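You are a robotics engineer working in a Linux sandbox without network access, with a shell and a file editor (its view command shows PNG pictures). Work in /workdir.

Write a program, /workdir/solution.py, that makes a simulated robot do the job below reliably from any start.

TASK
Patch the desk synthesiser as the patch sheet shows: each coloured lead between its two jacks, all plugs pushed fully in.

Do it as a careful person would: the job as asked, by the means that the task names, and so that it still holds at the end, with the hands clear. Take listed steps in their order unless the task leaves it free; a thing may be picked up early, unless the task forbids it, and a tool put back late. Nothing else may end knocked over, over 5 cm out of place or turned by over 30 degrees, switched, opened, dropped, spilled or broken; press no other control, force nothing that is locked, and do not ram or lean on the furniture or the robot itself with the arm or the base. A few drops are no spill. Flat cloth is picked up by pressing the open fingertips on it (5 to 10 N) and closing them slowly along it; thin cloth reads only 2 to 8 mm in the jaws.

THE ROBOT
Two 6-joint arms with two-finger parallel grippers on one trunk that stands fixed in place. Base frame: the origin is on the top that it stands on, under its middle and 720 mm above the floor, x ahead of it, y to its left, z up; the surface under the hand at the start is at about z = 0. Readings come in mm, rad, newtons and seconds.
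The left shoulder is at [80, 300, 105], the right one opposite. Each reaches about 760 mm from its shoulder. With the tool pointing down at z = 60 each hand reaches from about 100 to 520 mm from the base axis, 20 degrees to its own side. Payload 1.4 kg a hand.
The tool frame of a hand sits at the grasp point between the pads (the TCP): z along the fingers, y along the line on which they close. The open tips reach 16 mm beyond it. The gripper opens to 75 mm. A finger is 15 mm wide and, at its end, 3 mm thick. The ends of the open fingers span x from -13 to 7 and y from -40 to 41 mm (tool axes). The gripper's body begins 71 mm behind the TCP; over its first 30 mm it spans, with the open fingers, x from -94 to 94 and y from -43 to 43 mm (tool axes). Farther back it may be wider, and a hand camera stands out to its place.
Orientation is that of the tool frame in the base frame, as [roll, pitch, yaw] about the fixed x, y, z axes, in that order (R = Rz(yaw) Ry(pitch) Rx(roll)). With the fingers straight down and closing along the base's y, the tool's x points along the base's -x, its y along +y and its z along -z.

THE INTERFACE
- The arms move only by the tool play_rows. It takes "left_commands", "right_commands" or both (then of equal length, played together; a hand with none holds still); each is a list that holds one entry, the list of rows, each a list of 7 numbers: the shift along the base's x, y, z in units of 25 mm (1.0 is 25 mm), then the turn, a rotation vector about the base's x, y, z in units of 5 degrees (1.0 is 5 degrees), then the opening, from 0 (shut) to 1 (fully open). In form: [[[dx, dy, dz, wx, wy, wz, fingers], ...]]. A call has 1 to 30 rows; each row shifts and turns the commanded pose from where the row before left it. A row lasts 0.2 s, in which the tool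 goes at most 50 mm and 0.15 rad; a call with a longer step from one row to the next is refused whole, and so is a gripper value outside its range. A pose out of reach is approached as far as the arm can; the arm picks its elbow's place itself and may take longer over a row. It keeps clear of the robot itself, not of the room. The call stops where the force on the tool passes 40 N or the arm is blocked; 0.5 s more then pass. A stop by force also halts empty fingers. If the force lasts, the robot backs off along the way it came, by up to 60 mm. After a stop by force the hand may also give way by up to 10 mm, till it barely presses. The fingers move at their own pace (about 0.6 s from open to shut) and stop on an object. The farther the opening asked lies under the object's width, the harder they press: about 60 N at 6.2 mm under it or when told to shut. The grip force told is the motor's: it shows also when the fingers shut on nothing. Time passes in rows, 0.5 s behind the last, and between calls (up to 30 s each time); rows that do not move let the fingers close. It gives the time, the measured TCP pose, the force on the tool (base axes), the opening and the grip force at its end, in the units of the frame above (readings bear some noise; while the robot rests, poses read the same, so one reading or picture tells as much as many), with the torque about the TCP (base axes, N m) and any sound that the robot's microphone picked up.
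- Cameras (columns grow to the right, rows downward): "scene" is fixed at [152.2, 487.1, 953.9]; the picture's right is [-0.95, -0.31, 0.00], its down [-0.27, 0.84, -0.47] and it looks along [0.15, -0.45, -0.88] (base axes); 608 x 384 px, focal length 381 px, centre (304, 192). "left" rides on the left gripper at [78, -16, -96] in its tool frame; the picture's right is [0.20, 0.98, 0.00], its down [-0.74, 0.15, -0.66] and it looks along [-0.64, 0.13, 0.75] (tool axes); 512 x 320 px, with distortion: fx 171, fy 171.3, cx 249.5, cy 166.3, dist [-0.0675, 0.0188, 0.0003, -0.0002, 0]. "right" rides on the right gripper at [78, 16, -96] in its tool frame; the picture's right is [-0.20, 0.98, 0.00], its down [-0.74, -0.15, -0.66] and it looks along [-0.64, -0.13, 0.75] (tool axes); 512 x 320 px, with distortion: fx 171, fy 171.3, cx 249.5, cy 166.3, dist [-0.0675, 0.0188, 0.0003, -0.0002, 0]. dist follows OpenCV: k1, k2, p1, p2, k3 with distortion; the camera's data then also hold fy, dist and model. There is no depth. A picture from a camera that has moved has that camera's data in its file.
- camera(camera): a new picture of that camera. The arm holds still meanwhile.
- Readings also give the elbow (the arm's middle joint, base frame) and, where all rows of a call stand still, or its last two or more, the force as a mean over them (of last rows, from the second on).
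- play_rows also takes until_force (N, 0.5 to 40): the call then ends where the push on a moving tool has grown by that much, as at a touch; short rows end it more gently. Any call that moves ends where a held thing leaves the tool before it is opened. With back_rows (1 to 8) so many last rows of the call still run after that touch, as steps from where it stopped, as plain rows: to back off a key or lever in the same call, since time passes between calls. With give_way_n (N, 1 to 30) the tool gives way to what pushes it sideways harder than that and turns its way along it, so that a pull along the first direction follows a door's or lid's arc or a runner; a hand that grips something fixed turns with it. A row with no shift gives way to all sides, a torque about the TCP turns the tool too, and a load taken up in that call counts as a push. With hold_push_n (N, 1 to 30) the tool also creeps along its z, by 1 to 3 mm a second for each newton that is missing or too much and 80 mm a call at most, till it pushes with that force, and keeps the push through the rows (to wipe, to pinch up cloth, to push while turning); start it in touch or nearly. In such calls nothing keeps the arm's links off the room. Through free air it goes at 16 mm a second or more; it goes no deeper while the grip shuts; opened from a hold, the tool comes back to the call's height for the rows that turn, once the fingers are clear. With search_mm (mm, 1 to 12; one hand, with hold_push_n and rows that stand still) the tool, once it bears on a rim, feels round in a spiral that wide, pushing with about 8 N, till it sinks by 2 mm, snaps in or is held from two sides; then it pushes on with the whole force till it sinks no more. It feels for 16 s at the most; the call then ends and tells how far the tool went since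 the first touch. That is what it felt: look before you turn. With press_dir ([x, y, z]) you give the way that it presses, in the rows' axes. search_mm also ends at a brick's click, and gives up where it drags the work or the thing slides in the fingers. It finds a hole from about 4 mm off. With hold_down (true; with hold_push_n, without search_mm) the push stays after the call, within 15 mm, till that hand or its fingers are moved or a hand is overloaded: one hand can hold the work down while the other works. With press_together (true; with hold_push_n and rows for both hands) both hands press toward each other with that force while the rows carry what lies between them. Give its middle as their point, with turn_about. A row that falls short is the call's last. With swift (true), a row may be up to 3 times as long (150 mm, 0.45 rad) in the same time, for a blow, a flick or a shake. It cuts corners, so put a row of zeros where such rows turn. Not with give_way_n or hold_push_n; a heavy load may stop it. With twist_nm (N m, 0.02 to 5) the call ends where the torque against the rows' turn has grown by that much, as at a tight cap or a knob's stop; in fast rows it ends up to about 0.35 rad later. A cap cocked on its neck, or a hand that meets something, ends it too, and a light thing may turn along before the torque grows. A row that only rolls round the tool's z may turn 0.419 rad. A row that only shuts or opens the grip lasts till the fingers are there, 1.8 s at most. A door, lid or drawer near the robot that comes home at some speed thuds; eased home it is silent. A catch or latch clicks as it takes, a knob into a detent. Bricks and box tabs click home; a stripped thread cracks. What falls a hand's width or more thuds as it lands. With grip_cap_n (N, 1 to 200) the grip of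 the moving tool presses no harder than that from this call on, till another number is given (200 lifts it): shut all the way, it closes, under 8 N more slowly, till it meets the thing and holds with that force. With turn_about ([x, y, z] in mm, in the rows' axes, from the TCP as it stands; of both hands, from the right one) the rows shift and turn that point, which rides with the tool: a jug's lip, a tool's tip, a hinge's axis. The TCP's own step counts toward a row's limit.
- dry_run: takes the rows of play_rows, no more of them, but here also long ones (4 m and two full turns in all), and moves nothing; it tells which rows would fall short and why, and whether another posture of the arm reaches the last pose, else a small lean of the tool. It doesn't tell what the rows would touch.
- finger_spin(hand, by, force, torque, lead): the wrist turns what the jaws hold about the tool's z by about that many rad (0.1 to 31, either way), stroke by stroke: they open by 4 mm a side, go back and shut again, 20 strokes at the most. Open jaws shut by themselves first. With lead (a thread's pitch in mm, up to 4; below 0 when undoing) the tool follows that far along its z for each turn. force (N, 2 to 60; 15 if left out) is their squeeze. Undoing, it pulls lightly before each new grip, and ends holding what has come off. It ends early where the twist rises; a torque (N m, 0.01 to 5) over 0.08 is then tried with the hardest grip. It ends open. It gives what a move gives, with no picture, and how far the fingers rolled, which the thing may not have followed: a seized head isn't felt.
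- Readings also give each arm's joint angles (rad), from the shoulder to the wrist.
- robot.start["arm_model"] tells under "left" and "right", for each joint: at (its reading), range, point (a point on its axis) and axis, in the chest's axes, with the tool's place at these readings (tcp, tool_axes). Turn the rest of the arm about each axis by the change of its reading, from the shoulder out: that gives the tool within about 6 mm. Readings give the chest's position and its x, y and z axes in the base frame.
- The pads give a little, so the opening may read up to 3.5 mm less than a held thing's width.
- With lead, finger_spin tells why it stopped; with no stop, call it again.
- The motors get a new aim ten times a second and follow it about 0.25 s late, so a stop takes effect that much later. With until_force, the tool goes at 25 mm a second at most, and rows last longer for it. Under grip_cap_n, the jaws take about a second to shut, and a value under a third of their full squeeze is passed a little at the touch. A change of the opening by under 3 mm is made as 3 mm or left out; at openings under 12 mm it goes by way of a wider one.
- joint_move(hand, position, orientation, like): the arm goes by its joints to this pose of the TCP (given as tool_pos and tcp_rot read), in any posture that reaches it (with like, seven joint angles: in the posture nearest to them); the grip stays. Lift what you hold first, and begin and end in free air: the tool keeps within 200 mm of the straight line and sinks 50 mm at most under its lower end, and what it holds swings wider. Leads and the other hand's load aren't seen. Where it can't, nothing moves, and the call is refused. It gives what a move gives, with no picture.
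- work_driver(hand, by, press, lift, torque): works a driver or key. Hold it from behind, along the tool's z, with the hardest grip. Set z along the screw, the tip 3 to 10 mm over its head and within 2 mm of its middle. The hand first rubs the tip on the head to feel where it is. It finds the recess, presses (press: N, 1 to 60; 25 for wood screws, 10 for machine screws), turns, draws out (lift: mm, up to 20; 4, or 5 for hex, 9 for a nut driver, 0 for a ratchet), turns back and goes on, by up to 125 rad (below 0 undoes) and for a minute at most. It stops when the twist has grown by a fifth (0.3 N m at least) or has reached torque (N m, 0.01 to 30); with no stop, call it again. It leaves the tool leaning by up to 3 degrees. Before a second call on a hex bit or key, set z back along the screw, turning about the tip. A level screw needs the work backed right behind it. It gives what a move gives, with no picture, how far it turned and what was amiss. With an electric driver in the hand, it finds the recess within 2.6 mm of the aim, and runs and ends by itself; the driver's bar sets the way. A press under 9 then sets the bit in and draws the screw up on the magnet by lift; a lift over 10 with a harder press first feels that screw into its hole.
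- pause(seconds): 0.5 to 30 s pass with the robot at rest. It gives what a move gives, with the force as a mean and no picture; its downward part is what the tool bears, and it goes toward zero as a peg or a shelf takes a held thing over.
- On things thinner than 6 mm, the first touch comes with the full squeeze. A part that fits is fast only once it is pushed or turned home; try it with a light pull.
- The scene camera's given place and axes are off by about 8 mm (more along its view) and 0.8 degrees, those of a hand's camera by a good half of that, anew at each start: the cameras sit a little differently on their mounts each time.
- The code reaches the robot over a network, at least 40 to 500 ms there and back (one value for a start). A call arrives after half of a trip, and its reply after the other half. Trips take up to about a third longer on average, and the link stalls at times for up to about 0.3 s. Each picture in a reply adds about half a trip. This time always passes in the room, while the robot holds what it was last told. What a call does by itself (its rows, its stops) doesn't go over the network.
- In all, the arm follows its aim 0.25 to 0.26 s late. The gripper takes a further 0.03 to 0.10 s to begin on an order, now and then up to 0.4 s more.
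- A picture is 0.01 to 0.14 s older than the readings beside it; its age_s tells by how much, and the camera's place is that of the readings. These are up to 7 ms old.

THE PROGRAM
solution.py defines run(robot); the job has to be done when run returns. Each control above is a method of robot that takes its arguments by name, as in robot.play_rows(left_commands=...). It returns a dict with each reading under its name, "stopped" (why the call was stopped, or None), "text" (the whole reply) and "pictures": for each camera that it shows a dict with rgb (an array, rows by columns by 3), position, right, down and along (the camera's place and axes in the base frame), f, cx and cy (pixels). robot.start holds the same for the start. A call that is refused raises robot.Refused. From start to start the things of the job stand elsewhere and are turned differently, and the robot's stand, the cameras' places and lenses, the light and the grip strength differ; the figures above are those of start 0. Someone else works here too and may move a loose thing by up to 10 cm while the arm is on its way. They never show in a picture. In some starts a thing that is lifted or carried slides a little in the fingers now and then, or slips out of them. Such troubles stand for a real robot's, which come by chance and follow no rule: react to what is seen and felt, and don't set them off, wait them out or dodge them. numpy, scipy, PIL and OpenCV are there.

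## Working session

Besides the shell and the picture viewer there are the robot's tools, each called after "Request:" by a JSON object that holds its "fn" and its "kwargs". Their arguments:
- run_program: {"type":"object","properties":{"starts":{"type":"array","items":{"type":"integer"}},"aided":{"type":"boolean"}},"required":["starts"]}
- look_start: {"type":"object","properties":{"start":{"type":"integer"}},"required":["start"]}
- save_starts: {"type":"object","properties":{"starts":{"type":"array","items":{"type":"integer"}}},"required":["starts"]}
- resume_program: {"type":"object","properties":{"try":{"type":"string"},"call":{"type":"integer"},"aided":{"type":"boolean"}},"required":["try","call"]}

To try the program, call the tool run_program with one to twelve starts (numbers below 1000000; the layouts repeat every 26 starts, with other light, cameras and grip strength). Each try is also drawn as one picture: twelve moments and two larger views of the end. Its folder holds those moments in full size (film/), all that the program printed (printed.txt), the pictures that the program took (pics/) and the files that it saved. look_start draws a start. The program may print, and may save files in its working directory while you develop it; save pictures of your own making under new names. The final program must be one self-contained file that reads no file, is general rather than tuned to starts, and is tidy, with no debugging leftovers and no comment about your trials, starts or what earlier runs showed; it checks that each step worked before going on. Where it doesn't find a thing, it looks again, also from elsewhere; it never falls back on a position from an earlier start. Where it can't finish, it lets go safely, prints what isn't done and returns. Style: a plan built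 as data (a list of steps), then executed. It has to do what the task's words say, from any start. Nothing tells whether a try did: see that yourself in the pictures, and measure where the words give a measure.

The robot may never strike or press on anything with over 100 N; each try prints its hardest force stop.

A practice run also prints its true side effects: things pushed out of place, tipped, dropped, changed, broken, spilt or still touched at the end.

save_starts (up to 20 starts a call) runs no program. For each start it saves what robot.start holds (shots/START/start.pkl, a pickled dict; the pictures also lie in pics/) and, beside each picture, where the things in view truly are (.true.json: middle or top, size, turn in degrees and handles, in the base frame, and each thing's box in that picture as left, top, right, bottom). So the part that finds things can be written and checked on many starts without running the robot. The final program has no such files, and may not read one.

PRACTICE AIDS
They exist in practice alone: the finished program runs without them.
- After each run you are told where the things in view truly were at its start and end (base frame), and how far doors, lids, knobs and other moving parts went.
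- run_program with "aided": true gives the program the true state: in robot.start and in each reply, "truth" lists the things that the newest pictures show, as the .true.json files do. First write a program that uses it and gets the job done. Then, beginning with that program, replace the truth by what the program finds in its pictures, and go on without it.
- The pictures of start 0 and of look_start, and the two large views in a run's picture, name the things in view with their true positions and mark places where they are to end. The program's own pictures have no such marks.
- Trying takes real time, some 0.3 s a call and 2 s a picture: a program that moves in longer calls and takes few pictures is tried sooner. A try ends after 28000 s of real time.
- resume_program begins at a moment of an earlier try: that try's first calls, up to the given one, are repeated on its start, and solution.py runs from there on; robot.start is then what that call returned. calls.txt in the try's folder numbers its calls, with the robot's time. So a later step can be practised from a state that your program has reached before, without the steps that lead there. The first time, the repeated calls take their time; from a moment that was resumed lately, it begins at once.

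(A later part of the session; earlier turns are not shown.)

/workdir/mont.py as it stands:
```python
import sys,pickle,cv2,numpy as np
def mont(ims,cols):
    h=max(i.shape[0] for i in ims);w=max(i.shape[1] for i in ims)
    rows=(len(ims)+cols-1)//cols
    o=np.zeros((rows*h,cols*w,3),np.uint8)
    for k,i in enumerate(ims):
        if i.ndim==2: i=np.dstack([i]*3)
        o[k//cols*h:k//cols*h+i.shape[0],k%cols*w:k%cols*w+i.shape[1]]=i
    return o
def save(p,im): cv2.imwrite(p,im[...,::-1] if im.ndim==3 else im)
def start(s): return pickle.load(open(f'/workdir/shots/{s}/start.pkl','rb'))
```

View /workdir/tmp/a.png

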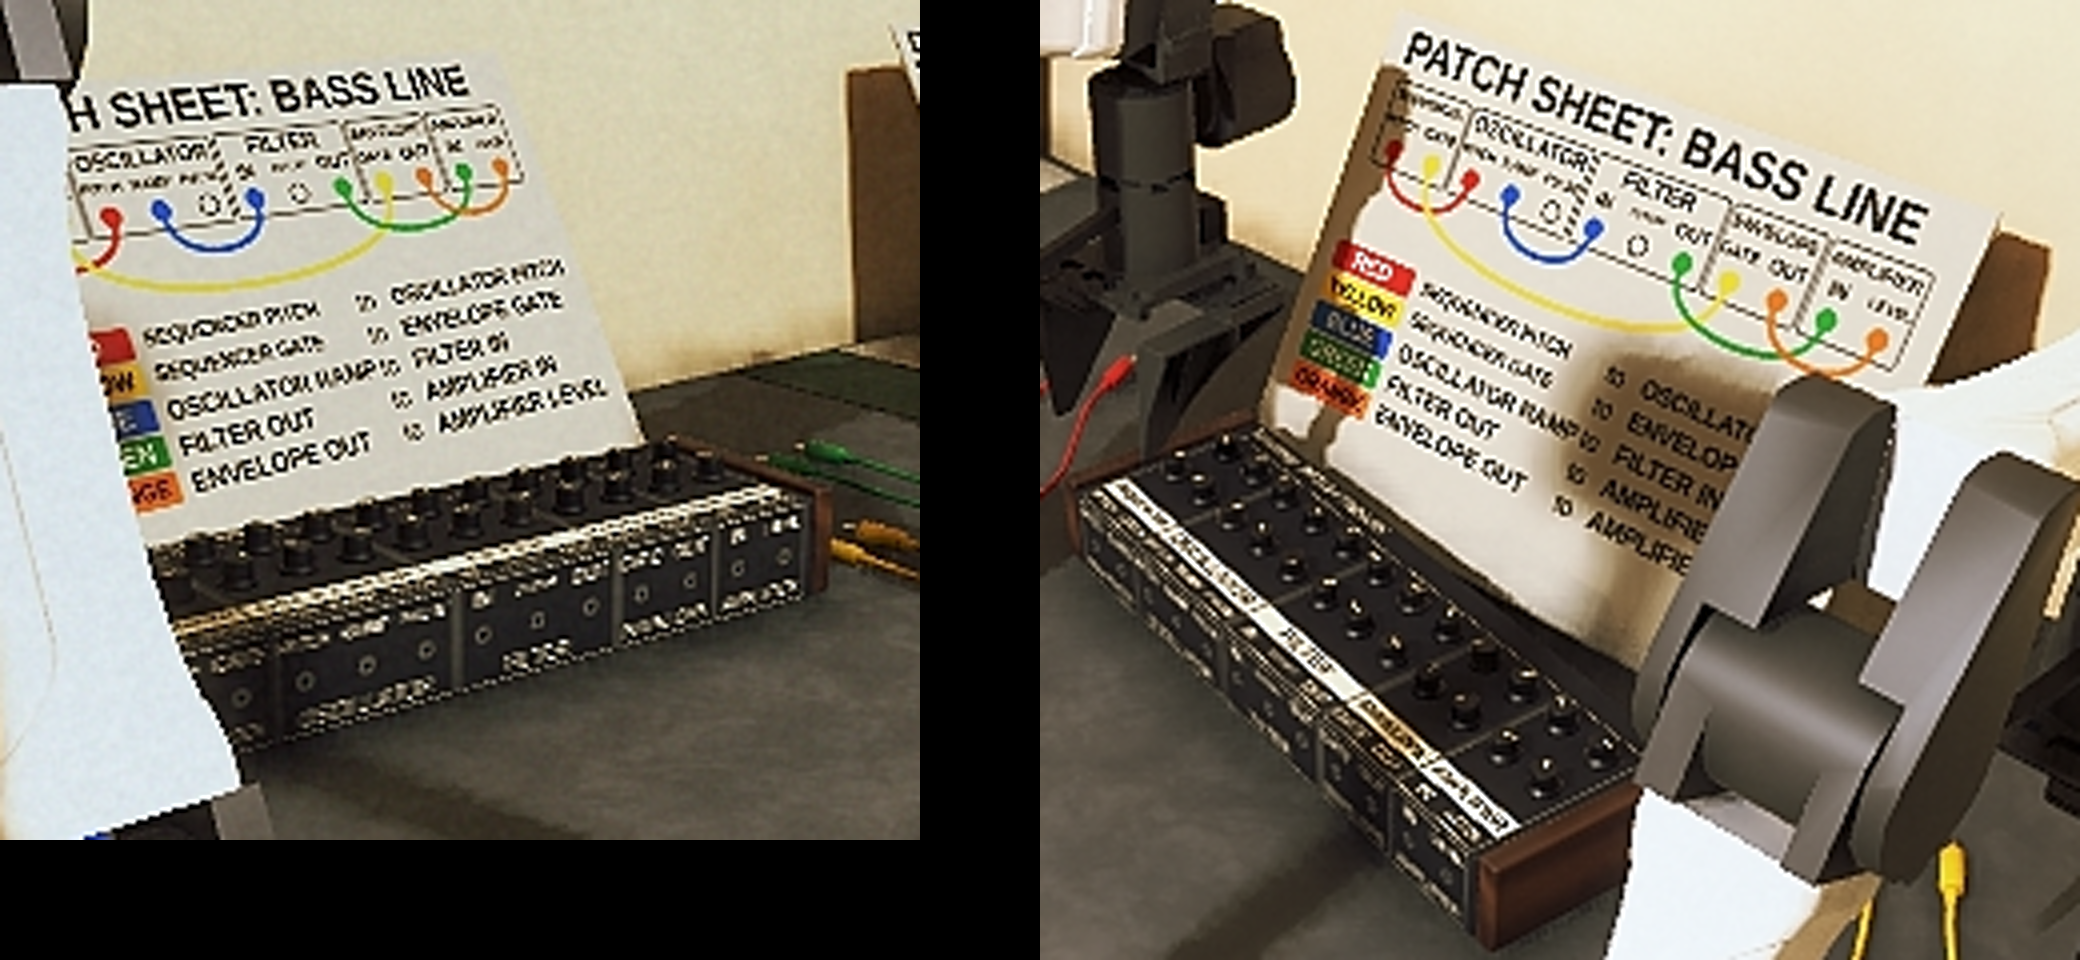

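```bash
cd /workdir; mkdir -p exp; cat > exp/head.py <<'E'
import numpy as np, pickle, time
from scipy.spatial.transform import Rotation as Rot
R0=np.diag([-1.,1,-1])
def ori(head,lean,roll=0):
    return Rot.from_euler('ZXY',[head,roll,-lean],degrees=True).as_matrix()@R0
class Bot:
    def __init__(s,robot):
        s.r=robot; s.last=robot.start; s.log=[('start',{},robot.start)]
        s.cmd={h:[s.pos(h),s.rot(h)] for h in('left','right')}
        s.op={h:s.last[h+'_opening']/75 for h in('left','right')}
    def pos(s,h): return np.array(s.last[h+'_tool_pos'],float)
    def rot(s,h): return Rot.from_euler('xyz',s.last[h+'_tcp_rot']).as_matrix()
    def call(s,name,**k):
        t=time.time()
        r=getattr(s.r,name)(**k); s.last={**s.last,**r}; s.log.append((name,k,r)); s.dt=time.time()-t
        return r
    def go(s,h,p=None,R=None,op=None,step=30,still=0,quiet=False,**k):
        p0,Rc=s.cmd[h]
        p=p0 if p is None else np.array(p,float); R=Rc if R is None else R
        if op is not None: s.op[h]=op/75
        d=p-p0; w=Rot.from_matrix(R@Rc.T).as_rotvec()
        n=int(min(30-still,max(1,np.ceil(np.linalg.norm(d)/step),np.ceil(np.linalg.norm(w)/0.12))))
        rows=[[*map(float,d/n/25),*map(float,np.degrees(w)/n/5),float(s.op[h])]]*n+[[0]*6+[float(s.op[h])]]*still
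        r=s.call('play_rows',**{h+'_commands':[rows]},**k)
        s.cmd[h]=[p,R]
        if not quiet: s.show(h)
        return r
    def show(s,h):
        r=s.last;p,R=s.cmd[h]
        print(len(s.log)-1,h,'t',r['clock'],'cmd',p.round(1),'err',(s.pos(h)-p).round(1),'rerr',np.degrees(Rot.from_matrix(s.rot(h)@R.T).as_rotvec()).round(1),'F',r[h+'_wrist_force'],'op',r[h+'_opening'],r[h+'_grip_force'],'stop',r['stopped'],'dt %.1f'%s.dt)
    def cam(s,c): return s.call('camera',camera=c)
    def save(s): pickle.dump(s.log,open('log.pkl','wb'))
E
cat exp/head.py > solution.py; cat >> solution.py <<'E'
def run(robot):
    b=Bot(robot)
    try:
        print(robot.start.keys())
        r=b.go('left',[396,296,160],ori(0,0)); print(r['text']); print(r.keys(), r.get('pictures',{}).keys())
        b.go('left',[396,296,160],ori(0,0),still=2)
        b.go('left',[300,120,160],ori(0,15))
        r=b.cam('left'); print(r['text'],b.dt)
        b.go('left',[290,80,60],ori(0,15))
        b.cam('left')
        b.go('left',[290,80,40],ori(0,30),op=12,still=3)
        b.cam('left')
        b.go('left',[310,80,35],ori(0,15),op=12,still=3)
        b.cam('left')
        b.go('right',[300,-100,170],ori(45,20))
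        b.cam('right')
        b.go('right',[330,-50,80],ori(70,20))
        b.cam('right')
        b.cam('scene')
        for i in range(6): b.go('left',b.cmd['left'][0]+[0,1,0])
        for i in range(6): b.go('left',b.cmd['left'][0]+[0,-1,0])
        for i in range(6): b.go('left',b.cmd['left'][0]+[0,0,1])
        for i in range(8): b.go('left',b.cmd['left'][0]+[0,0,-1])
        for i in range(6): b.go('left',b.cmd['left'][0]+[-1,0,0])
        b.go('left',[300,120,200],ori(0,60),op=75)
        b.cam('left')
        r=b.call('dry_run',left_commands=[[[20,0,0,0,0,0,1]]]); print(r['text'],r.keys())
    finally:
        b.save()
E
```

```text
(no output)
```

Request:
{"fn": "run_program", "kwargs": {"starts": [2], "aided": true}}

```text
start 2: the program ran to its end; ended at 47 s after 50 calls; force stops 0; side effects: none; picture: runs/004_start2/film.png
truly, at the start (base frame, mm): red patch lead middle [403.0, 439.0, 3.0]; red plug middle [526.0, 451.0, 6.0], turned -94.0 degrees; red plug middle [523.0, 411.0, 6.0], turned -94.0 degrees; yellow patch lead middle [379.0, -274.0, 3.0]; yellow plug middle [499.0, -249.0, 6.0], turned -85.0 degrees; yellow plug middle [503.0, -289.0, 6.0], turned -85.0 degrees; blue patch lead middle [202.0, 351.0, 3.0]; blue plug middle [326.0, 354.0, 6.0], turned -98.0 degrees; blue plug middle [321.0, 314.0, 6.0], turned -98.0 degrees; green patch lead middle [215.0, -324.0, 3.0]; green plug middle [338.0, -306.0, 6.0], turned -91.0 degrees; green plug middle [337.0, -347.0, 6.0], turned -91.0 degrees; orange patch lead middle [357.0, -356.0, 3.0]; orange plug middle [477.0, -389.0, 6.0], turned -114.0 degrees; orange plug middle [460.0, -425.0, 6.0], turned -114.0 degrees; desk synthesiser middle [452.0, 38.0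, 36.0], turned -91.0 degrees
truly, at the end (base frame, mm): red patch lead middle [403.0, 439.0, 3.0]; red plug middle [526.0, 451.0, 6.0], turned -94.0 degrees; red plug middle [523.0, 411.0, 6.0], turned -94.0 degrees; yellow patch lead middle [379.0, -274.0, 3.0]; yellow plug middle [499.0, -249.0, 6.0], turned -85.0 degrees; yellow plug middle [503.0, -289.0, 6.0], turned -85.0 degrees; blue patch lead middle [202.0, 351.0, 3.0]; blue plug middle [326.0, 354.0, 6.0], turned -98.0 degrees; blue plug middle [321.0, 314.0, 6.0], turned -98.0 degrees; green patch lead middle [215.0, -324.0, 3.0]; orange patch lead middle [357.0, -356.0, 3.0]; orange plug middle [477.0, -389.0, 6.0], turned -114.0 degrees; orange plug middle [460.0, -425.0, 6.0], turned -114.0 degrees; desk synthesiser middle [452.0, 38.0, 36.0], turned -91.0 degrees; patch sheet middle [642.0, 50.0, 133.0], turned -90.0 degrees
md [310.  80.  39.] err [-0.1  3.3 -7.7] rerr [ 0.2 -0.  -0.3] F [-0.3, 0.5, 0.2] op 12.2 0.0 stop None dt 0.8
32 left t 31.0 cmd [310.  80.  40.] err [ 0.6  2.2 -6.8] rerr [ 0.1 -0.1 -0.3] F [-0.4, 1.5, -1.4] op 12.2 0.1 stop None dt 0.9
33 left t 31.9 cmd [310.  80.  41.] err [ 0.1  2.6 -7.8] rerr [ 0.2 -0.  -0.3] F [-0.2, 1.4, 0.0] op 12.2 0.0 stop None dt 0.7
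34 left t 32.8 cmd [310.  80.  40.] err [ 0.1  2.6 -6.8] rerr [ 0.2 -0.  -0.3] F [0.2, -0.2, 0.5] op 12.2 0.0 stop None dt 1.4
35 left t 33.7 cmd [310.  80.  39.] err [ 0.3  2.3 -5.8] rerr [ 0.1 -0.  -0.3] F [0.4, -0.4, 0.7] op 12.2 0.1 stop None dt 1.0
36 left t 34.6 cmd [310.  80.  38.] err [ 0.7  1.9 -4.9] rerr [ 0.  -0.1 -0.3] F [0.8, 0.3, -0.2] op 12.2 0.1 stop None dt 1.0
37 left t 35.5 cmd [310.  80.  37.] err [ 0.9  1.7 -4.3] rerr [ 0.  -0.2 -0.3] F [1.5, -0.5, 1.0] op 12.2 0.1 stop None dt 1.0
38 left t 36.4 cmd [310.  80.  36.] err [ 1.1  1.3 -3.5] rerr [-0.1 -0.3 -0.3] F [0.2, -0.4, 0.5] op 12.2 0.0 stop None dt 1.0
39 left t 37.3 cmd [310.  80.  35.] err [ 1.1  1.7 -3.7] rerr [-0.1 -0.3 -0.3] F [0.0, 0.3, 0.9] op 12.2 0.1 stop None dt 1.0
40 left t 38.2 cmd [310.  80.  34.] err [ 0.7  2.  -4.1] rerr [-0.1 -0.2 -0.3] F [-2.8, 1.9, -0.1] op 12.2 0.0 stop None dt 1.2
41 left t 39.1 cmd [310.  80.  33.] err [ 1.1  1.6 -3.7] rerr [-0.1 -0.3 -0.3] F [-0.1, 0.5, 0.9] op 12.2 0.0 stop None dt 0.6
42 left t 40.0 cmd [309.  80.  33.] err [ 1.9  1.7 -3.9] rerr [-0.1 -0.3 -0.3] F [0.0, 0.0, -0.6] op 12.2 0.1 stop None dt 0.7
43 left t 40.9 cmd [308.  80.  33.] err [ 0.4  1.3 -5.4] rerr [-0.  -0.1 -0.3] F [0.6, -0.8, 0.7] op 12.2 0.1 stop None dt 0.8
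44 left t 41.8 cmd [307.  80.  33.] err [ 1.4  1.3 -5.5] rerr [-0.  -0.1 -0.3] F [0.7, -0.2, 0.3] op 12.2 0.1 stop None dt 0.8
45 left t 42.8 cmd [306.  80.  33.] err [ 2.4  1.3 -5.5] rerr [-0.  -0.1 -0.3] F [0.9, -0.5, 0.6] op 12.2 0.1 stop None dt 0.7
46 left t 43.6 cmd [305.  80.  33.] err [ 3.4  1.3 -5.5] rerr [-0.  -0.1 -0.3] F [0.9, -0.5, 0.5] op 12.2 0.0 stop None dt 1.5
47 left t 44.6 cmd [304.  80.  33.] err [ 4.4  1.3 -5.5] rerr [-0.  -0.1 -0.3] F [0.5, -0.2, -0.2] op 12.2 0.0 stop None dt 1.0
48 left t 46.7 cmd [300. 120. 200.] err [ 3.6  0.1 -6. ] rerr [-0.3  0.5  0. ] F [1.2, -0.7, -0.2] op 75.0 0.0 stop None dt 2.6
left hand would fall short: row 1 (row 1: the arm is stretched; short by 117.0 mm and 0.0 rad; no clear posture reaches the last pose from here) dict_keys(['stopped', 'text', 'left hand would fall short', 'truth', 'pictures'])
```

```bash
cd /workdir; ls runs/004_start2 runs/004_start2/*/; head -70 runs/004_start2/printed.txt | cut -c1-220; head -12 runs/004_start2/calls.txt | cut -c1-200
```

```text
runs/004_start2:
calls.txt
film
film.png
log.pkl
pics
printed.txt
solution.py

runs/004_start2/film/:
00_0s.png
01_6s.png
02_13s.png
03_13s.png
04_15s.png
05_21s.png
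06_26s.png
07_32s.png
08_37s.png
09_37s.png
10_43s.png
11_47s.png

runs/004_start2/pics/:
000_left.json
000_left.png
000_right.json
000_right.png
000_scene.json
000_scene.png
004_left.json
004_left.png
007_left.json
007_left.png
009_left.json
009_left.png
011_left.json
011_left.png
014_right.json
014_right.png
016_right.json
016_right.png
017_scene.json
017_scene.png
056_left.json
056_left.png
dict_keys(['stopped', 'text', 'clock', 'left_tool_pos', 'left_tcp_rot', 'left_wrist_force', 'left_moment', 'left_opening', 'left_grip_force', 'left_joint angles', 'left_elbow', 'right_tool_pos', 'right_tcp_rot', 'right_w
1 left t 1.1 cmd [396. 296. 160.] err [-0.9  0.2 -8.5] rerr [-0.3  0.4 -0.1] F [-2.3, 0.3, -2.9] op 75.0 0.1 stop None dt 0.8
clock: 1.1
left_tool_pos: [395.1, 296.2, 151.5]
left_tcp_rot: [-3.136, -0.007, 3.14]
left_wrist_force: [-2.3, 0.3, -2.9]
left_moment: [0.03, -0.02, -0.03]
left_opening: 75.0
left_grip_force: 0.1
left_joint angles: [0.009, 0.443, 0.0, 1.176, 1.529, 1.566, 0.007]
left_elbow: [193.0, 299.0, 344.1]
left hand out of reach, approached as far as the arm can: row 2 (row 2: joint 4 at its end (1 is at the shoulder); short by 6.0 mm and 0.0 rad)
right_tool_pos: [398.0, -296.4, 117.6]
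right_tcp_rot: [3.136, -0.035, -3.14]
right_wrist_force: [-0.7, 0.7, 0.6]
right_moment: [0.01, 0.01, 0.01]
right_opening: 75.0
right_grip_force: 0.0
right_joint angles: [0.007, 0.466, 0.0, 1.285, 1.426, 1.566, 0.007]
right_elbow: [198.0, -299.0, 341.0]
left joints allow a turn about the tool's z of: [2.094, -2.094]
chest position: [0.1, -0.1, 105.1]
chest axes: [[1.0, 0.0, 0.0], [0.0, 1.0, 0.0], [0.0, 0.0, 1.0]]
dict_keys(['stopped', 'text', 'clock', 'left_tool_pos', 'left_tcp_rot', 'left_wrist_force', 'left_moment', 'left_opening', 'left_grip_force', 'left_joint angles', 'left_elbow', 'left hand out of reach, approached as far 
2 left t 2.4 cmd [396. 296. 160.] err [-0.8  0.1 -8.4] rerr [-0.3  0.3 -0.1] F [-1.7, -0.1, -0.5] op 75.0 0.1 stop None dt 1.1
3 left t 4.5 cmd [300. 120. 160.] err [-0.3 -0.3 -5.2] rerr [-0.3  0.3 -0.1] F [3.2, -3.0, 1.0] op 75.0 0.0 stop None dt 2.0
taken 1.0790212154388428
5 left t 6.3 cmd [290.  80.  60.] err [ 0.   0.4 -3.6] rerr [-0.6 -0.   0. ] F [0.2, 0.3, 0.6] op 75.0 0.0 stop None dt 1.4
7 left t 8.5 cmd [290.  80.  40.] err [-0.6  1.  -6.3] rerr [-0.2  0.4 -0. ] F [0.7, -0.4, 0.5] op 12.2 0.1 stop None dt 1.6
9 left t 10.6 cmd [310.  80.  35.] err [-1.3  0.8 -6.1] rerr [-0.1 -0.2 -0.1] F [-1.5, 0.7, 0.1] op 12.2 0.1 stop None dt 1.5
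11 right t 13.2 cmd [ 300. -100.  170.] err [ 0.1  0.4 -1.1] rerr [ 0.2  0.3 -0.3] F [-2.1, -1.7, -0.9] op 75.0 0.0 stop None dt 2.2
13 right t 14.9 cmd [330. -50.  80.] err [ 0.5 -1.2  0.9] rerr [-0.3 -0.2 -0.4] F [-0.9, -1.0, 0.3] op 75.0 0.0 stop None dt 1.0
16 left t 16.4 cmd [310.  81.  35.] err [-0.5  0.8 -6. ] rerr [-0.1 -0.2 -0.1] F [0.0, -0.2, -0.9] op 12.2 0.1 stop None dt 0.9
17 left t 17.3 cmd [310.  82.  35.] err [ 0.1  0.3 -6. ] rerr [-0.  -0.2 -0.1] F [-0.5, 0.1, -0.3] op 12.2 0.0 stop None dt 0.8
18 left t 18.2 cmd [310.  83.  35.] err [ 0.8  0.3 -6. ] rerr [-0.  -0.2 -0.1] F [1.0, -0.4, -0.8] op 12.2 0.1 stop None dt 0.8
19 left t 19.1 cmd [310.  84.  35.] err [ 0.8 -0.7 -6. ] rerr [-0.  -0.2 -0.1] F [0.1, 0.1, 0.5] op 12.2 0.0 stop None dt 0.8
20 left t 20.1 cmd [310.  85.  35.] err [ 0.2 -0.1 -7.1] rerr [ 0.2 -0.1 -0.2] F [0.1, 0.0, -0.2] op 12.2 0.1 stop None dt 1.0
21 left t 20.9 cmd [310.  86.  35.] err [ 0.2  0.3 -7. ] rerr [ 0.2 -0.  -0.2] F [0.6, -1.4, -0.2] op 12.2 0.1 stop None dt 0.8
22 left t 21.9 cmd [310.  85.  35.] err [ 0.  1. -7.] rerr [ 0.2 -0.  -0.2] F [0.9, -0.9, -0.2] op 12.2 0.0 stop None dt 1.3
23 left t 22.8 cmd [310.  84.  35.] err [-0.1  1.9 -7. ] rerr [ 0.2 -0.  -0.2] F [-0.2, -0.3, -0.1] op 12.2 0.1 stop None dt 0.8
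24 left t 23.7 cmd [310.  83.  35.] err [-0.3  2.6 -6.8] rerr [ 0.2 -0.  -0.3] F [0.1, 0.0, -0.5] op 12.2 0.2 stop None dt 0.6
25 left t 24.7 cmd [310.  82.  35.] err [ 0.   2.6 -6.2] rerr [ 0.1 -0.2 -0.3] F [0.4, 0.5, -0.4] op 12.2 0.0 stop None dt 0.7
26 left t 25.6 cmd [310.  81.  35.] err [-0.6  2.5 -6.2] rerr [ 0.  -0.2 -0.3] F [-0.5, 0.0, -0.3] op 12.2 0.1 stop None dt 0.6
27 left t 26.4 cmd [310.  80.  35.] err [ 0.6  2.8 -6.2] rerr [ 0.  -0.2 -0.3] F [-0.2, 0.2, 0.2] op 12.2 0.1 stop None dt 0.6
28 left t 27.4 cmd [310.  80.  36.] err [ 0.7  2.4 -6. ] rerr [-0.1 -0.2 -0.2] F [-1.3, 0.0, 0.5] op 12.2 0.1 stop None dt 1.2
29 left t 28.2 cmd [310.  80.  37.] err [ 0.2  2.9 -7. ] rerr [ 0.  -0.1 -0.3] F [-1.5, 1.3, -0.8] op 12.2 0.1 stop None dt 0.7
30 left t 29.1 cmd [310.  80.  38.] err [ 0.7  2.3 -6.5] rerr [ 0.  -0.2 -0.3] F [-0.1, 0.5, -0.1] op 12.2 0.1 stop None dt 0.6
31 left t 30.1 cmd [310.  80.  39.] err [-0.1  3.3 -7.7] rerr [ 0.2 -0.  -0.3] F [-0.3, 0.5, 0.2] op 12.2 0.0 stop None dt 0.8
32 left t 31.0 cmd [310.  80.  40.] err [ 0.6  2.2 -6.8] rerr [ 0.1 -0.1 -0.3] F [-0.4, 1.5, -1.4] op 12.2 0.1 stop None dt 0.9
33 left t 31.9 cmd [310.  80.  41.] err [ 0.1  2.6 -7.8] rerr [ 0.2 -0.  -0.3] F [-0.2, 1.4, 0.0] op 12.2 0.0 stop None dt 0.7
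34 left t 32.8 cmd [310.  80.  40.] err [ 0.1  2.6 -6.8] rerr [ 0.2 -0.  -0.3] F [0.2, -0.2, 0.5] op 12.2 0.0 stop None dt 1.4
35 left t 33.7 cmd [310.  80.  39.] err [ 0.3  2.3 -5.8] rerr [ 0.1 -0.  -0.3] F [0.4, -0.4, 0.7] op 12.2 0.1 stop None dt 1.0
36 left t 34.6 cmd [310.  80.  38.] err [ 0.7  1.9 -4.9] rerr [ 0.  -0.1 -0.3] F [0.8, 0.3, -0.2] op 12.2 0.1 stop None dt 1.0
37 left t 35.5 cmd [310.  80.  37.] err [ 0.9  1.7 -4.3] rerr [ 0.  -0.2 -0.3] F [1.5, -0.5, 1.0] op 12.2 0.1 stop None dt 1.0
38 left t 36.4 cmd [310.  80.  36.] err [ 1.1  1.3 -3.5] rerr [-0.1 -0.3 -0.3] F [0.2, -0.4, 0.5] op 12.2 0.0 stop None dt 1.0
39 left t 37.3 cmd [310.  80.  35.] err [ 1.1  1.7 -3.7] rerr [-0.1 -0.3 -0.3] F [0.0, 0.3, 0.9] op 12.2 0.1 stop None dt 1.0
40 left t 38.2 cmd [310.  80.  34.] err [ 0.7  2.  -4.1] rerr [-0.1 -0.2 -0.3] F [-2.8, 1.9, -0.1] op 12.2 0.0 stop None dt 1.2
41 left t 39.1 cmd [310.  80.  33.] err [ 1.1  1.6 -3.7] rerr [-0.1 -0.3 -0.3] F [-0.1, 0.5, 0.9] op 12.2 0.0 stop None dt 0.6
42 left t 40.0 cmd [309.  80.  33.] err [ 1.9  1.7 -3.9] rerr [-0.1 -0.3 -0.3] F [0.0, 0.0, -0.6] op 12.2 0.1 stop None dt 0.7
43 left t 40.9 cmd [308.  80.  33.] err [ 0.4  1.3 -5.4] rerr [-0.  -0.1 -0.3] F [0.6, -0.8, 0.7] op 12.2 0.1 stop None dt 0.8
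44 left t 41.8 cmd [307.  80.  33.] err [ 1.4  1.3 -5.5] rerr [-0.  -0.1 -0.3] F [0.7, -0.2, 0.3] op 12.2 0.1 stop None dt 0.8
45 left t 42.8 cmd [306.  80.  33.] err [ 2.4  1.3 -5.5] rerr [-0.  -0.1 -0.3] F [0.9, -0.5, 0.6] op 12.2 0.1 stop None dt 0.7
46 left t 43.6 cmd [305.  80.  33.] err [ 3.4  1.3 -5.5] rerr [-0.  -0.1 -0.3] F [0.9, -0.5, 0.5] op 12.2 0.0 stop None dt 1.5
47 left t 44.6 cmd [304.  80.  33.] err [ 4.4  1.3 -5.5] rerr [-0.  -0.1 -0.3] F [0.5, -0.2, -0.2] op 12.2 0.0 stop None dt 1.0
48 left t 46.7 cmd [300. 120. 200.] err [ 3.6  0.1 -6. ] rerr [-0.3  0.5  0. ] F [1.2, -0.7, -0.2] op 75.0 0.0 stop None dt 2.6
left hand would fall short: row 1 (row 1: the arm is stretched; short by 117.0 mm and 0.0 rad; no clear posture reaches the last pose from here) dict_keys(['stopped', 'text', 'left hand would fall short', 'truth', 'pictu
1 1.1 s play_rows
2 2.4 s play_rows
3 4.5 s play_rows
4 4.7 s camera
5 6.3 s play_rows
6 6.5 s camera
7 8.5 s play_rows
8 8.7 s camera
9 10.6 s play_rows
10 10.8 s camera
11 13.2 s play_rows
12 13.4 s camera
```

```bash
cd /workdir; python3 -c "
from mont import *
L=pickle.load(open('runs/004_start2/log.pkl','rb'))
ims=[]
for i,(n,k,r) in enumerate(L):
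    if n=='camera' and k['camera']!='scene':
        p=r['pictures'][k['camera']]
        ims.append(cv2.resize(p['rgb'][::-1,::-1],None,fx=1.8,fy=1.8,interpolation=cv2.INTER_CUBIC))
save('tmp/a.png',mont(ims[:6],2))
print(L[4][2].keys()); print(L[3][2].keys())
print(L[10][2]['truth'])
"
```

```text
dict_keys(['stopped', 'text', 'taken', 'truth', 'pictures'])
dict_keys(['stopped', 'text', 'clock', 'left_tool_pos', 'left_tcp_rot', 'left_wrist_force', 'left_moment', 'left_opening', 'left_grip_force', 'left_joint angles', 'left_elbow', 'right_tool_pos', 'right_tcp_rot', 'right_wrist_force', 'right_moment', 'right_opening', 'right_grip_force', 'right_joint angles', 'right_elbow', "left joints allow a turn about the tool's z of", 'chest position', 'chest axes', 'truth', 'pictures'])
[{'name': 'red patch lead', 'centre': [403.0, 439.0, 3.0], 'corners': [[319.0, 428.0, 2.0], [500.0, 413.0, 6.0], [503.0, 453.0, 6.0], [321.0, 461.0, 2.0]], 'top_z': 6.0}, {'name': 'red plug', 'centre': [526.0, 451.0, 6.0], 'size': [12.0, 12.0, 51.0], 'yaw': -94.0, 'tilt': 90, 'foot_top_z': [0.0, 12.0]}, {'name': 'red plug', 'centre': [523.0, 411.0, 6.0], 'size': [12.0, 12.0, 51.0], 'yaw': -94.0, 'tilt': 90, 'foot_top_z': [0.0, 12.0]}, {'name': 'yellow patch lead', 'centre': [379.0, -274.0, 3.0], 'corners': [[295.0, -260.0, 2.0], [295.0, -288.0, 2.0], [479.0, -291.0, 6.0], [476.0, -251.0, 6.0]], 'top_z': 6.0}, {'name': 'yellow plug', 'centre': [499.0, -249.0, 6.0], 'size': [12.0, 12.0, 51.0], 'yaw': -85.0, 'tilt': 90, 'foot_top_z': [0.0, 12.0]}, {'name': 'yellow plug', 'centre': [503.0, -289.0, 6.0], 'size': [12.0, 12.0, 51.0], 'yaw': -85.0, 'tilt': 90, 'foot_top_z': [0.0, 12.0]}, {'name': 'blue patch lead', 'centre': [202.0, 351.0, 3.0], 'corners': [[115.0, 350.0, 2.0], [298.0, 318.0, 6.0], [303.0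, 357.0, 6.0], [122.0, 379.0, 2.0]], 'top_z': 6.0}, {'name': 'blue plug', 'centre': [326.0, 354.0, 6.0], 'size': [12.0, 12.0, 51.0], 'yaw': -98.0, 'tilt': 90, 'foot_top_z': [0.0, 12.0]}, {'name': 'blue plug', 'centre': [321.0, 314.0, 6.0], 'size': [12.0, 12.0, 51.0], 'yaw': -98.0, 'tilt': 90, 'foot_top_z': [0.0, 12.0]}, {'name': 'green patch lead', 'centre': [215.0, -324.0, 3.0], 'corners': [[132.0, -306.0, 2.0], [133.0, -337.0, 2.0], [313.0, -346.0, 7.0], [314.0, -306.0, 6.0]], 'top_z': 7.0}, {'name': 'green plug', 'centre': [338.0, -306.0, 6.0], 'size': [12.0, 12.0, 51.0], 'yaw': -91.0, 'tilt': 90, 'foot_top_z': [0.0, 12.0]}, {'name': 'green plug', 'centre': [337.0, -347.0, 6.0], 'size': [12.0, 12.0, 51.0], 'yaw': -91.0, 'tilt': 89, 'foot_top_z': [0.0, 13.0]}, {'name': 'orange patch lead', 'centre': [357.0, -356.0, 3.0], 'corners': [[276.0, -337.0, 2.0], [439.0, -415.0, 6.0], [455.0, -379.0, 6.0], [289.0, -309.0, 2.0]], 'top_z': 6.0}, {'name': 'orange plug', 'centre': [477.0, -389.0, 6.0], 'size': [12.0, 12.0, 51.0], 'yaw': -114.0, 'tilt': 90, 'foot_top_z': [0.0, 12.0]}, {'name': 'orange plug', 'centre': [460.0, -425.0, 6.0], 'size': [12.0, 12.0, 51.0], 'yaw': -114.0, 'tilt': 90, 'foot_top_z': [0.0, 12.0]}, {'name': 'desk synthesiser', 'centre': [452.0, 38.0, 36.0], 'size': [424.0, 135.0, 71.0], 'yaw': -91.0, 'tilt': 0, 'foot_top_z': [0.0, 71.0]}]
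```

View /workdir/tmp/a.png

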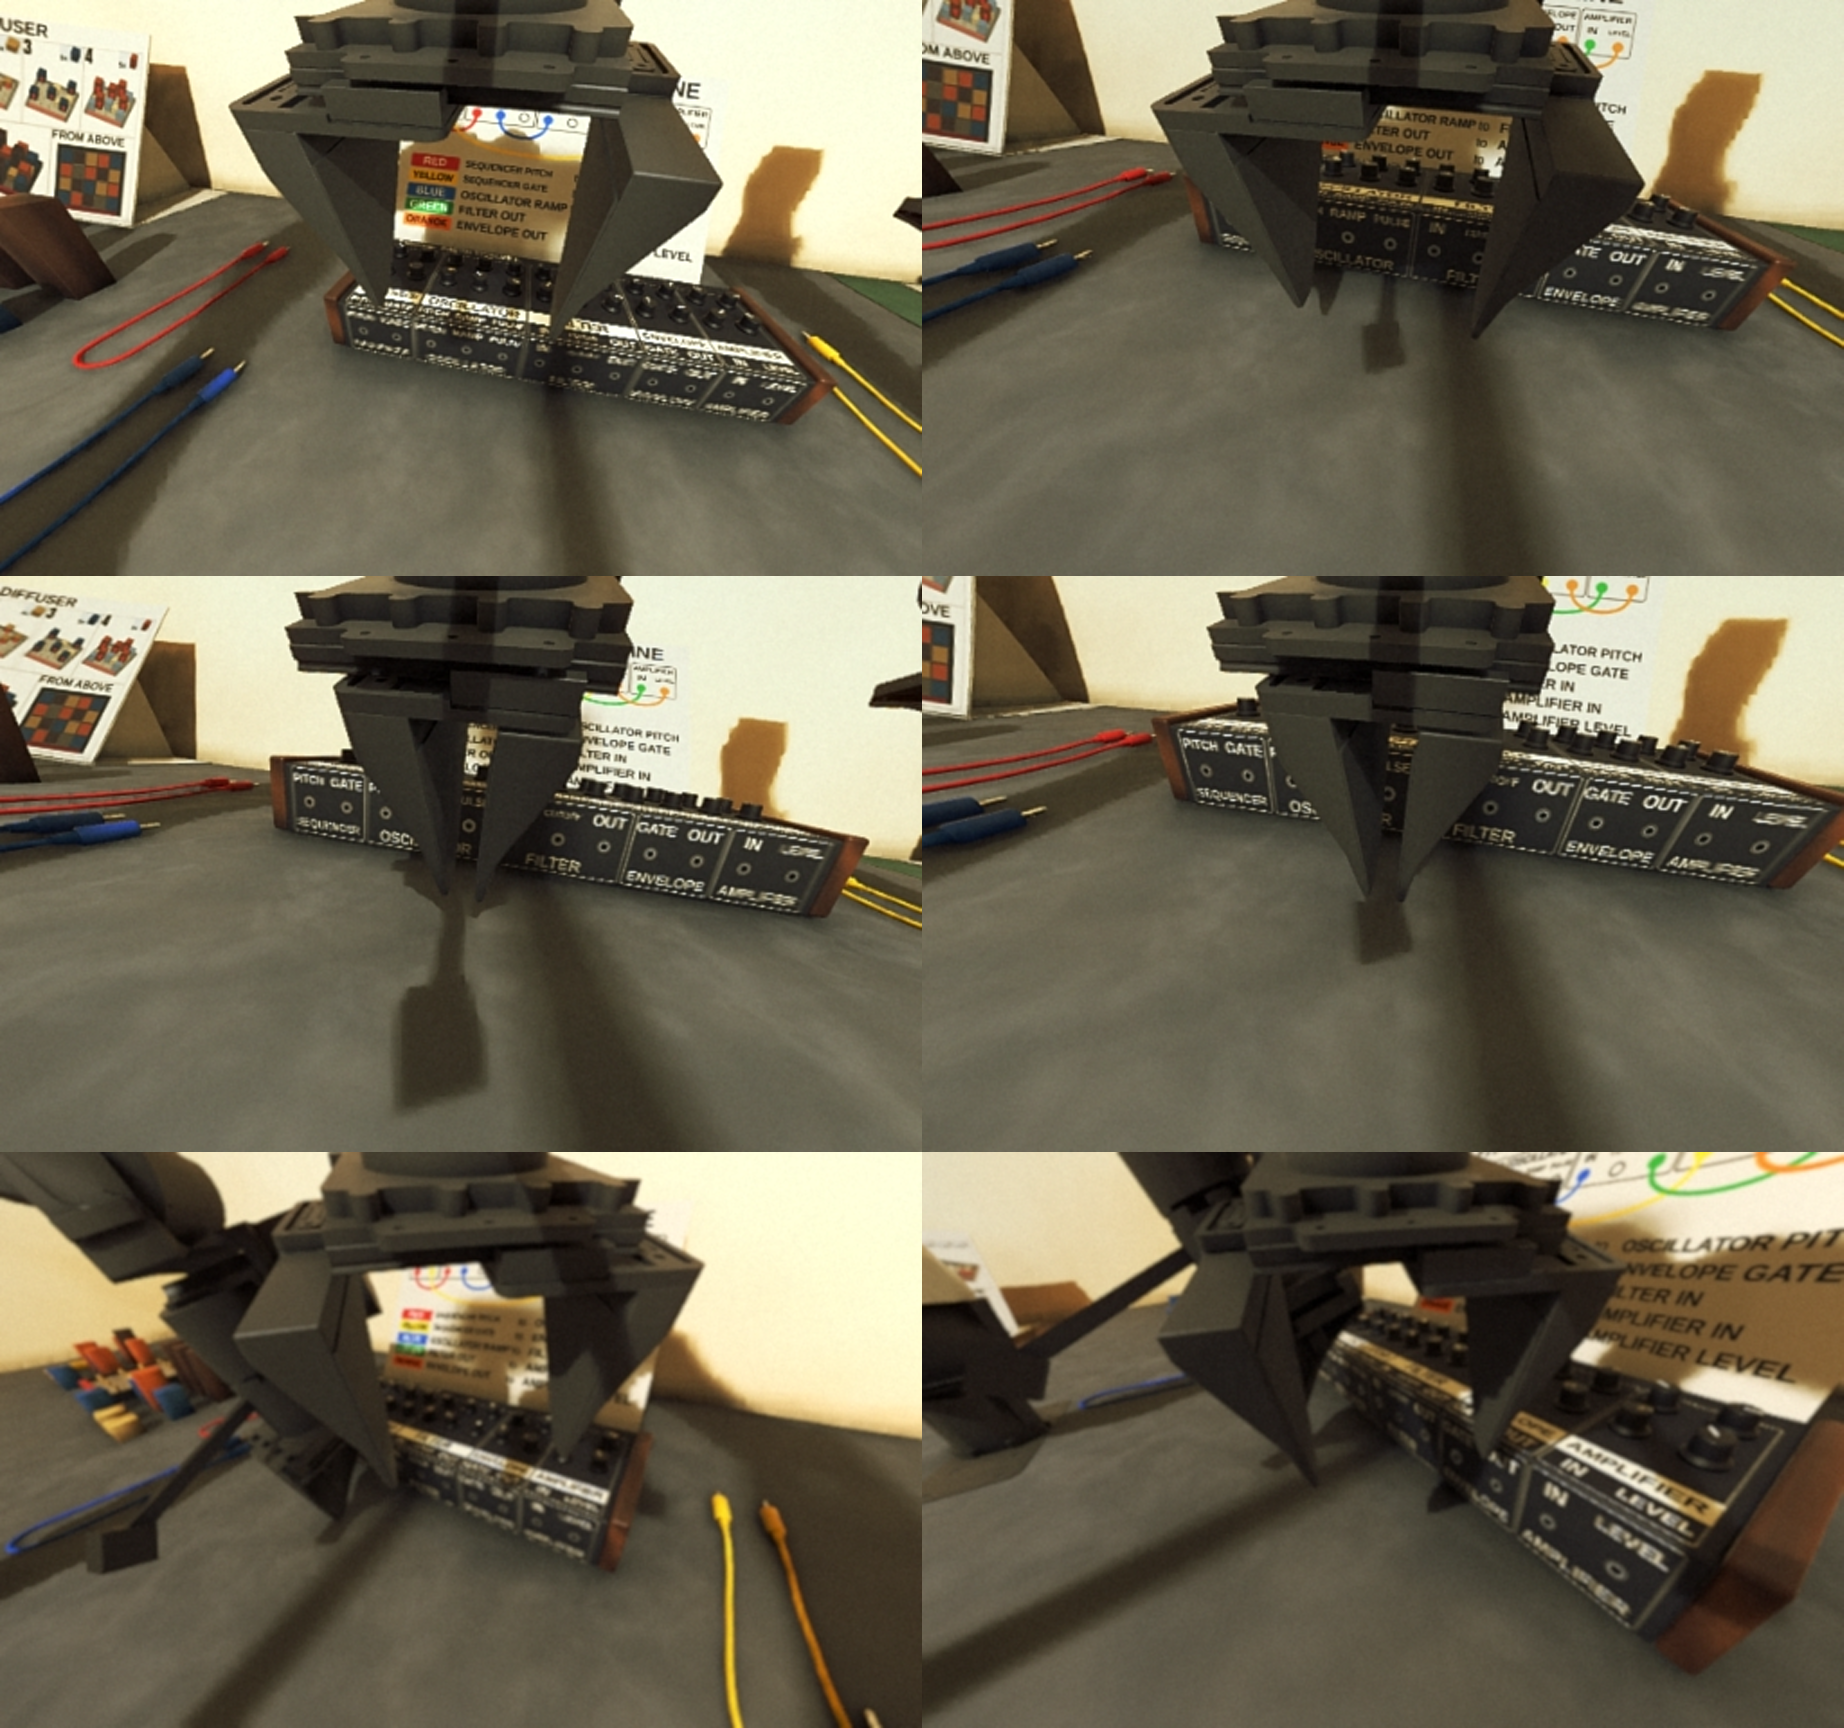

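```bash
cd /workdir; cat exp/head.py > solution.py; cat >> solution.py <<'E'
def run(robot):
    b=Bot(robot)
    try:
        b.go('left',[330,160,120],ori(0,50)); b.cam('left')
        b.go('left',[310,40,100],ori(0,50)); b.cam('left')
        b.go('left',[360,140,85],ori(0,55)); b.cam('left')
        b.go('left',[360,40,85],ori(0,55)); b.cam('left')
        b.go('left',[360,-60,85],ori(0,55)); b.cam('left')
        b.go('left',[400,40,170],ori(0,15)); b.cam('left')
        b.go('left',[440,50,280],ori(0,65)); b.cam('left')
        b.go('left',[321,314,120],ori(-8,20),op=30); b.cam('left')
        b.go('left',[321,314,50],ori(-8,20),op=30); b.cam('left')
        b.go('left',[319,314,10],ori(-8,20),op=30,step=4,until_force=4); b.cam('left')
        print(b.last['text'])
        b.go('left',op=0,still=2); b.cam('left')
        print(b.last['text'])
        b.cmd['left'][0]=b.pos('left')
        b.go('left',b.pos('left')+[0,0,60]); b.cam('left')
        b.go('left',[300,86,70],ori(-1,20)); b.cam('left')
        b.go('left',[335,86,42],ori(-1,20)); b.cam('left')
        b.go('right',[355,-10,90],ori(80,35)); b.cam('right')
        b.cam('scene')
    finally:
        b.save()
E
```

```text
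(no output)
```

Request:
{"fn": "run_program", "kwargs": {"starts": [2], "aided": true}}

```text
start 2: the program ran to its end; ended at 34 s after 31 calls; force stops 0; side effects: sy blue lead b is still touched; picture: runs/005_start2/film.png
truly, at the start (base frame, mm): red patch lead middle [403.0, 439.0, 3.0]; red plug middle [526.0, 451.0, 6.0], turned -94.0 degrees; red plug middle [523.0, 411.0, 6.0], turned -94.0 degrees; yellow patch lead middle [379.0, -274.0, 3.0]; yellow plug middle [499.0, -249.0, 6.0], turned -85.0 degrees; yellow plug middle [503.0, -289.0, 6.0], turned -85.0 degrees; blue patch lead middle [202.0, 351.0, 3.0]; blue plug middle [326.0, 354.0, 6.0], turned -98.0 degrees; blue plug middle [321.0, 314.0, 6.0], turned -98.0 degrees; green patch lead middle [215.0, -324.0, 3.0]; green plug middle [338.0, -306.0, 6.0], turned -91.0 degrees; green plug middle [337.0, -347.0, 6.0], turned -91.0 degrees; orange patch lead middle [357.0, -356.0, 3.0]; orange plug middle [477.0, -389.0, 6.0], turned -114.0 degrees; orange plug middle [460.0, -425.0, 6.0], turned -114.0 degrees; desk synthesiser middle [452.0, 38.0, 36.0], turned -91.0 degrees
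truly, at the end (base frame, mm): red patch lead middle [403.0, 439.0, 3.0]; red plug middle [526.0, 451.0, 6.0], turned -94.0 degrees; red plug middle [523.0, 411.0, 6.0], turned -94.0 degrees; yellow patch lead middle [379.0, -274.0, 3.0]; yellow plug middle [499.0, -249.0, 6.0], turned -85.0 degrees; yellow plug middle [503.0, -289.0, 6.0], turned -85.0 degrees; blue patch lead middle [228.0, 198.0, 8.0]; blue plug middle [322.0, 348.0, 6.0], turned -43.0 degrees; blue plug middle [330.0, 83.0, 30.0], turned -93.0 degrees; green patch lead middle [215.0, -324.0, 3.0]; orange patch lead middle [357.0, -356.0, 3.0]; orange plug middle [477.0, -389.0, 6.0], turned -114.0 degrees; orange plug middle [460.0, -425.0, 6.0], turned -114.0 degrees; desk synthesiser middle [452.0, 38.0, 36.0], turned -91.0 degrees; patch sheet middle [642.0, 50.0, 133.0], turned -90.0 degrees
1 left t 2.4 cmd [330. 160. 120.] err [ 0.7 -0.5  0.2] rerr [-0.1 -0.1 -0.2] F [0.4, 2.4, -2.4] op 75.0 0.1 stop None dt 1.5
3 left t 4.3 cmd [310.  40. 100.] err [-0.3  0.6  0.2] rerr [-0.2 -0.  -0. ] F [0.1, 3.2, -0.4] op 75.0 0.0 stop None dt 1.4
5 left t 6.1 cmd [360. 140.  85.] err [1.2 0.  0.7] rerr [-0.1  0.1  0. ] F [2.1, -3.1, 0.9] op 75.0 0.0 stop None dt 1.1
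7 left t 7.8 cmd [360.  40.  85.] err [-0.2  1.7 -1. ] rerr [-0.2  0.2 -0.4] F [-2.2, 3.1, -0.6] op 75.0 0.2 stop None dt 1.8
9 left t 9.8 cmd [360. -60.  85.] err [0.4 1.  0. ] rerr [-0.3  0.2 -0.4] F [-1.0, 4.8, -0.2] op 75.0 0.0 stop None dt 1.1
11 left t 12.0 cmd [400.  40. 170.] err [0.2 1.3 1.5] rerr [ 0.  -0.5  0.3] F [-0.5, -0.8, 0.5] op 75.0 0.0 stop None dt 1.2
13 left t 14.5 cmd [440.  50. 280.] err [ 1.5 -1.5 -0.9] rerr [-0.2  0.4 -0.2] F [1.9, -2.4, 1.1] op 75.0 0.2 stop None dt 1.8
15 left t 17.9 cmd [321. 314. 120.] err [2.2 0.2 2.4] rerr [ 0.2 -0.7  0.3] F [1.5, -0.1, 2.0] op 30.6 0.1 stop None dt 2.6
17 left t 19.6 cmd [321. 314.  50.] err [ 1.2 -0.2  3.3] rerr [ 0.2 -0.5  0.2] F [1.0, -0.2, 1.9] op 30.6 0.0 stop None dt 1.1
19 left t 22.7 cmd [319. 314.  10.] err [1.2 0.1 3.4] rerr [ 0.1 -0.5  0.2] F [-1.4, 1.1, 2.2] op 30.6 0.1 stop None dt 2.5
taken
21 left t 24.5 cmd [319. 314.  10.] err [ 0.3 -2.2  3.1] rerr [-0.4 -0.1  0. ] F [-1.7, -0.7, 1.9] op 10.6 57.2 stop None dt 2.2
taken
23 left t 25.9 cmd [319.3 311.8  73.1] err [-0.9  0.3 -4.5] rerr [-0.3  0.4  0. ] F [1.0, -0.1, -1.8] op 10.6 58.5 stop None dt 2.4
25 left t 28.4 cmd [300.  86.  70.] err [-0.2  2.4 -2.6] rerr [-0.4  0.  -0.1] F [-2.2, 2.7, -1.5] op 10.6 58.1 stop None dt 5.6
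27 left t 29.8 cmd [335.  86.  42.] err [-2.2  4.  -3.1] rerr [ 0.4 -0.   0.2] F [-1.0, 2.0, -0.9] op 10.6 58.1 stop None dt 2.3
29 right t 33.5 cmd [355. -10.  90.] err [ 1.8 -4.9  2.1] rerr [-0.4  0.2 -1.5] F [2.2, 2.6, 0.4] op 75.0 0.1 stop None dt 5.6
```

```bash
cd /workdir; cat >> mont.py <<'E'
def log(run): 
    import glob
    return pickle.load(open(glob.glob(f'/workdir/runs/{run}*/log.pkl')[0],'rb'))
def pics(L): return [(i,k['camera'],r['pictures'][k['camera']]) for i,(n,k,r) in enumerate(L) if n=='camera']
def up(p,f=1,crop=None):
    im=p['rgb'][::-1,::-1]
    if crop: im=im[crop[1]:crop[3],crop[0]:crop[2]]
    return cv2.resize(im,None,fx=f,fy=f,interpolation=cv2.INTER_CUBIC)
E
python3 -c "
from mont import *
P=pics(log('005'))
save('tmp/a.png',mont([up(p,1.2) for i,c,p in P[:9]],3))
save('tmp/b.png',mont([up(p,4,(185,100,335,240)) for i,c,p in P[9:15]],3))
"
```

```text
(no output)
```

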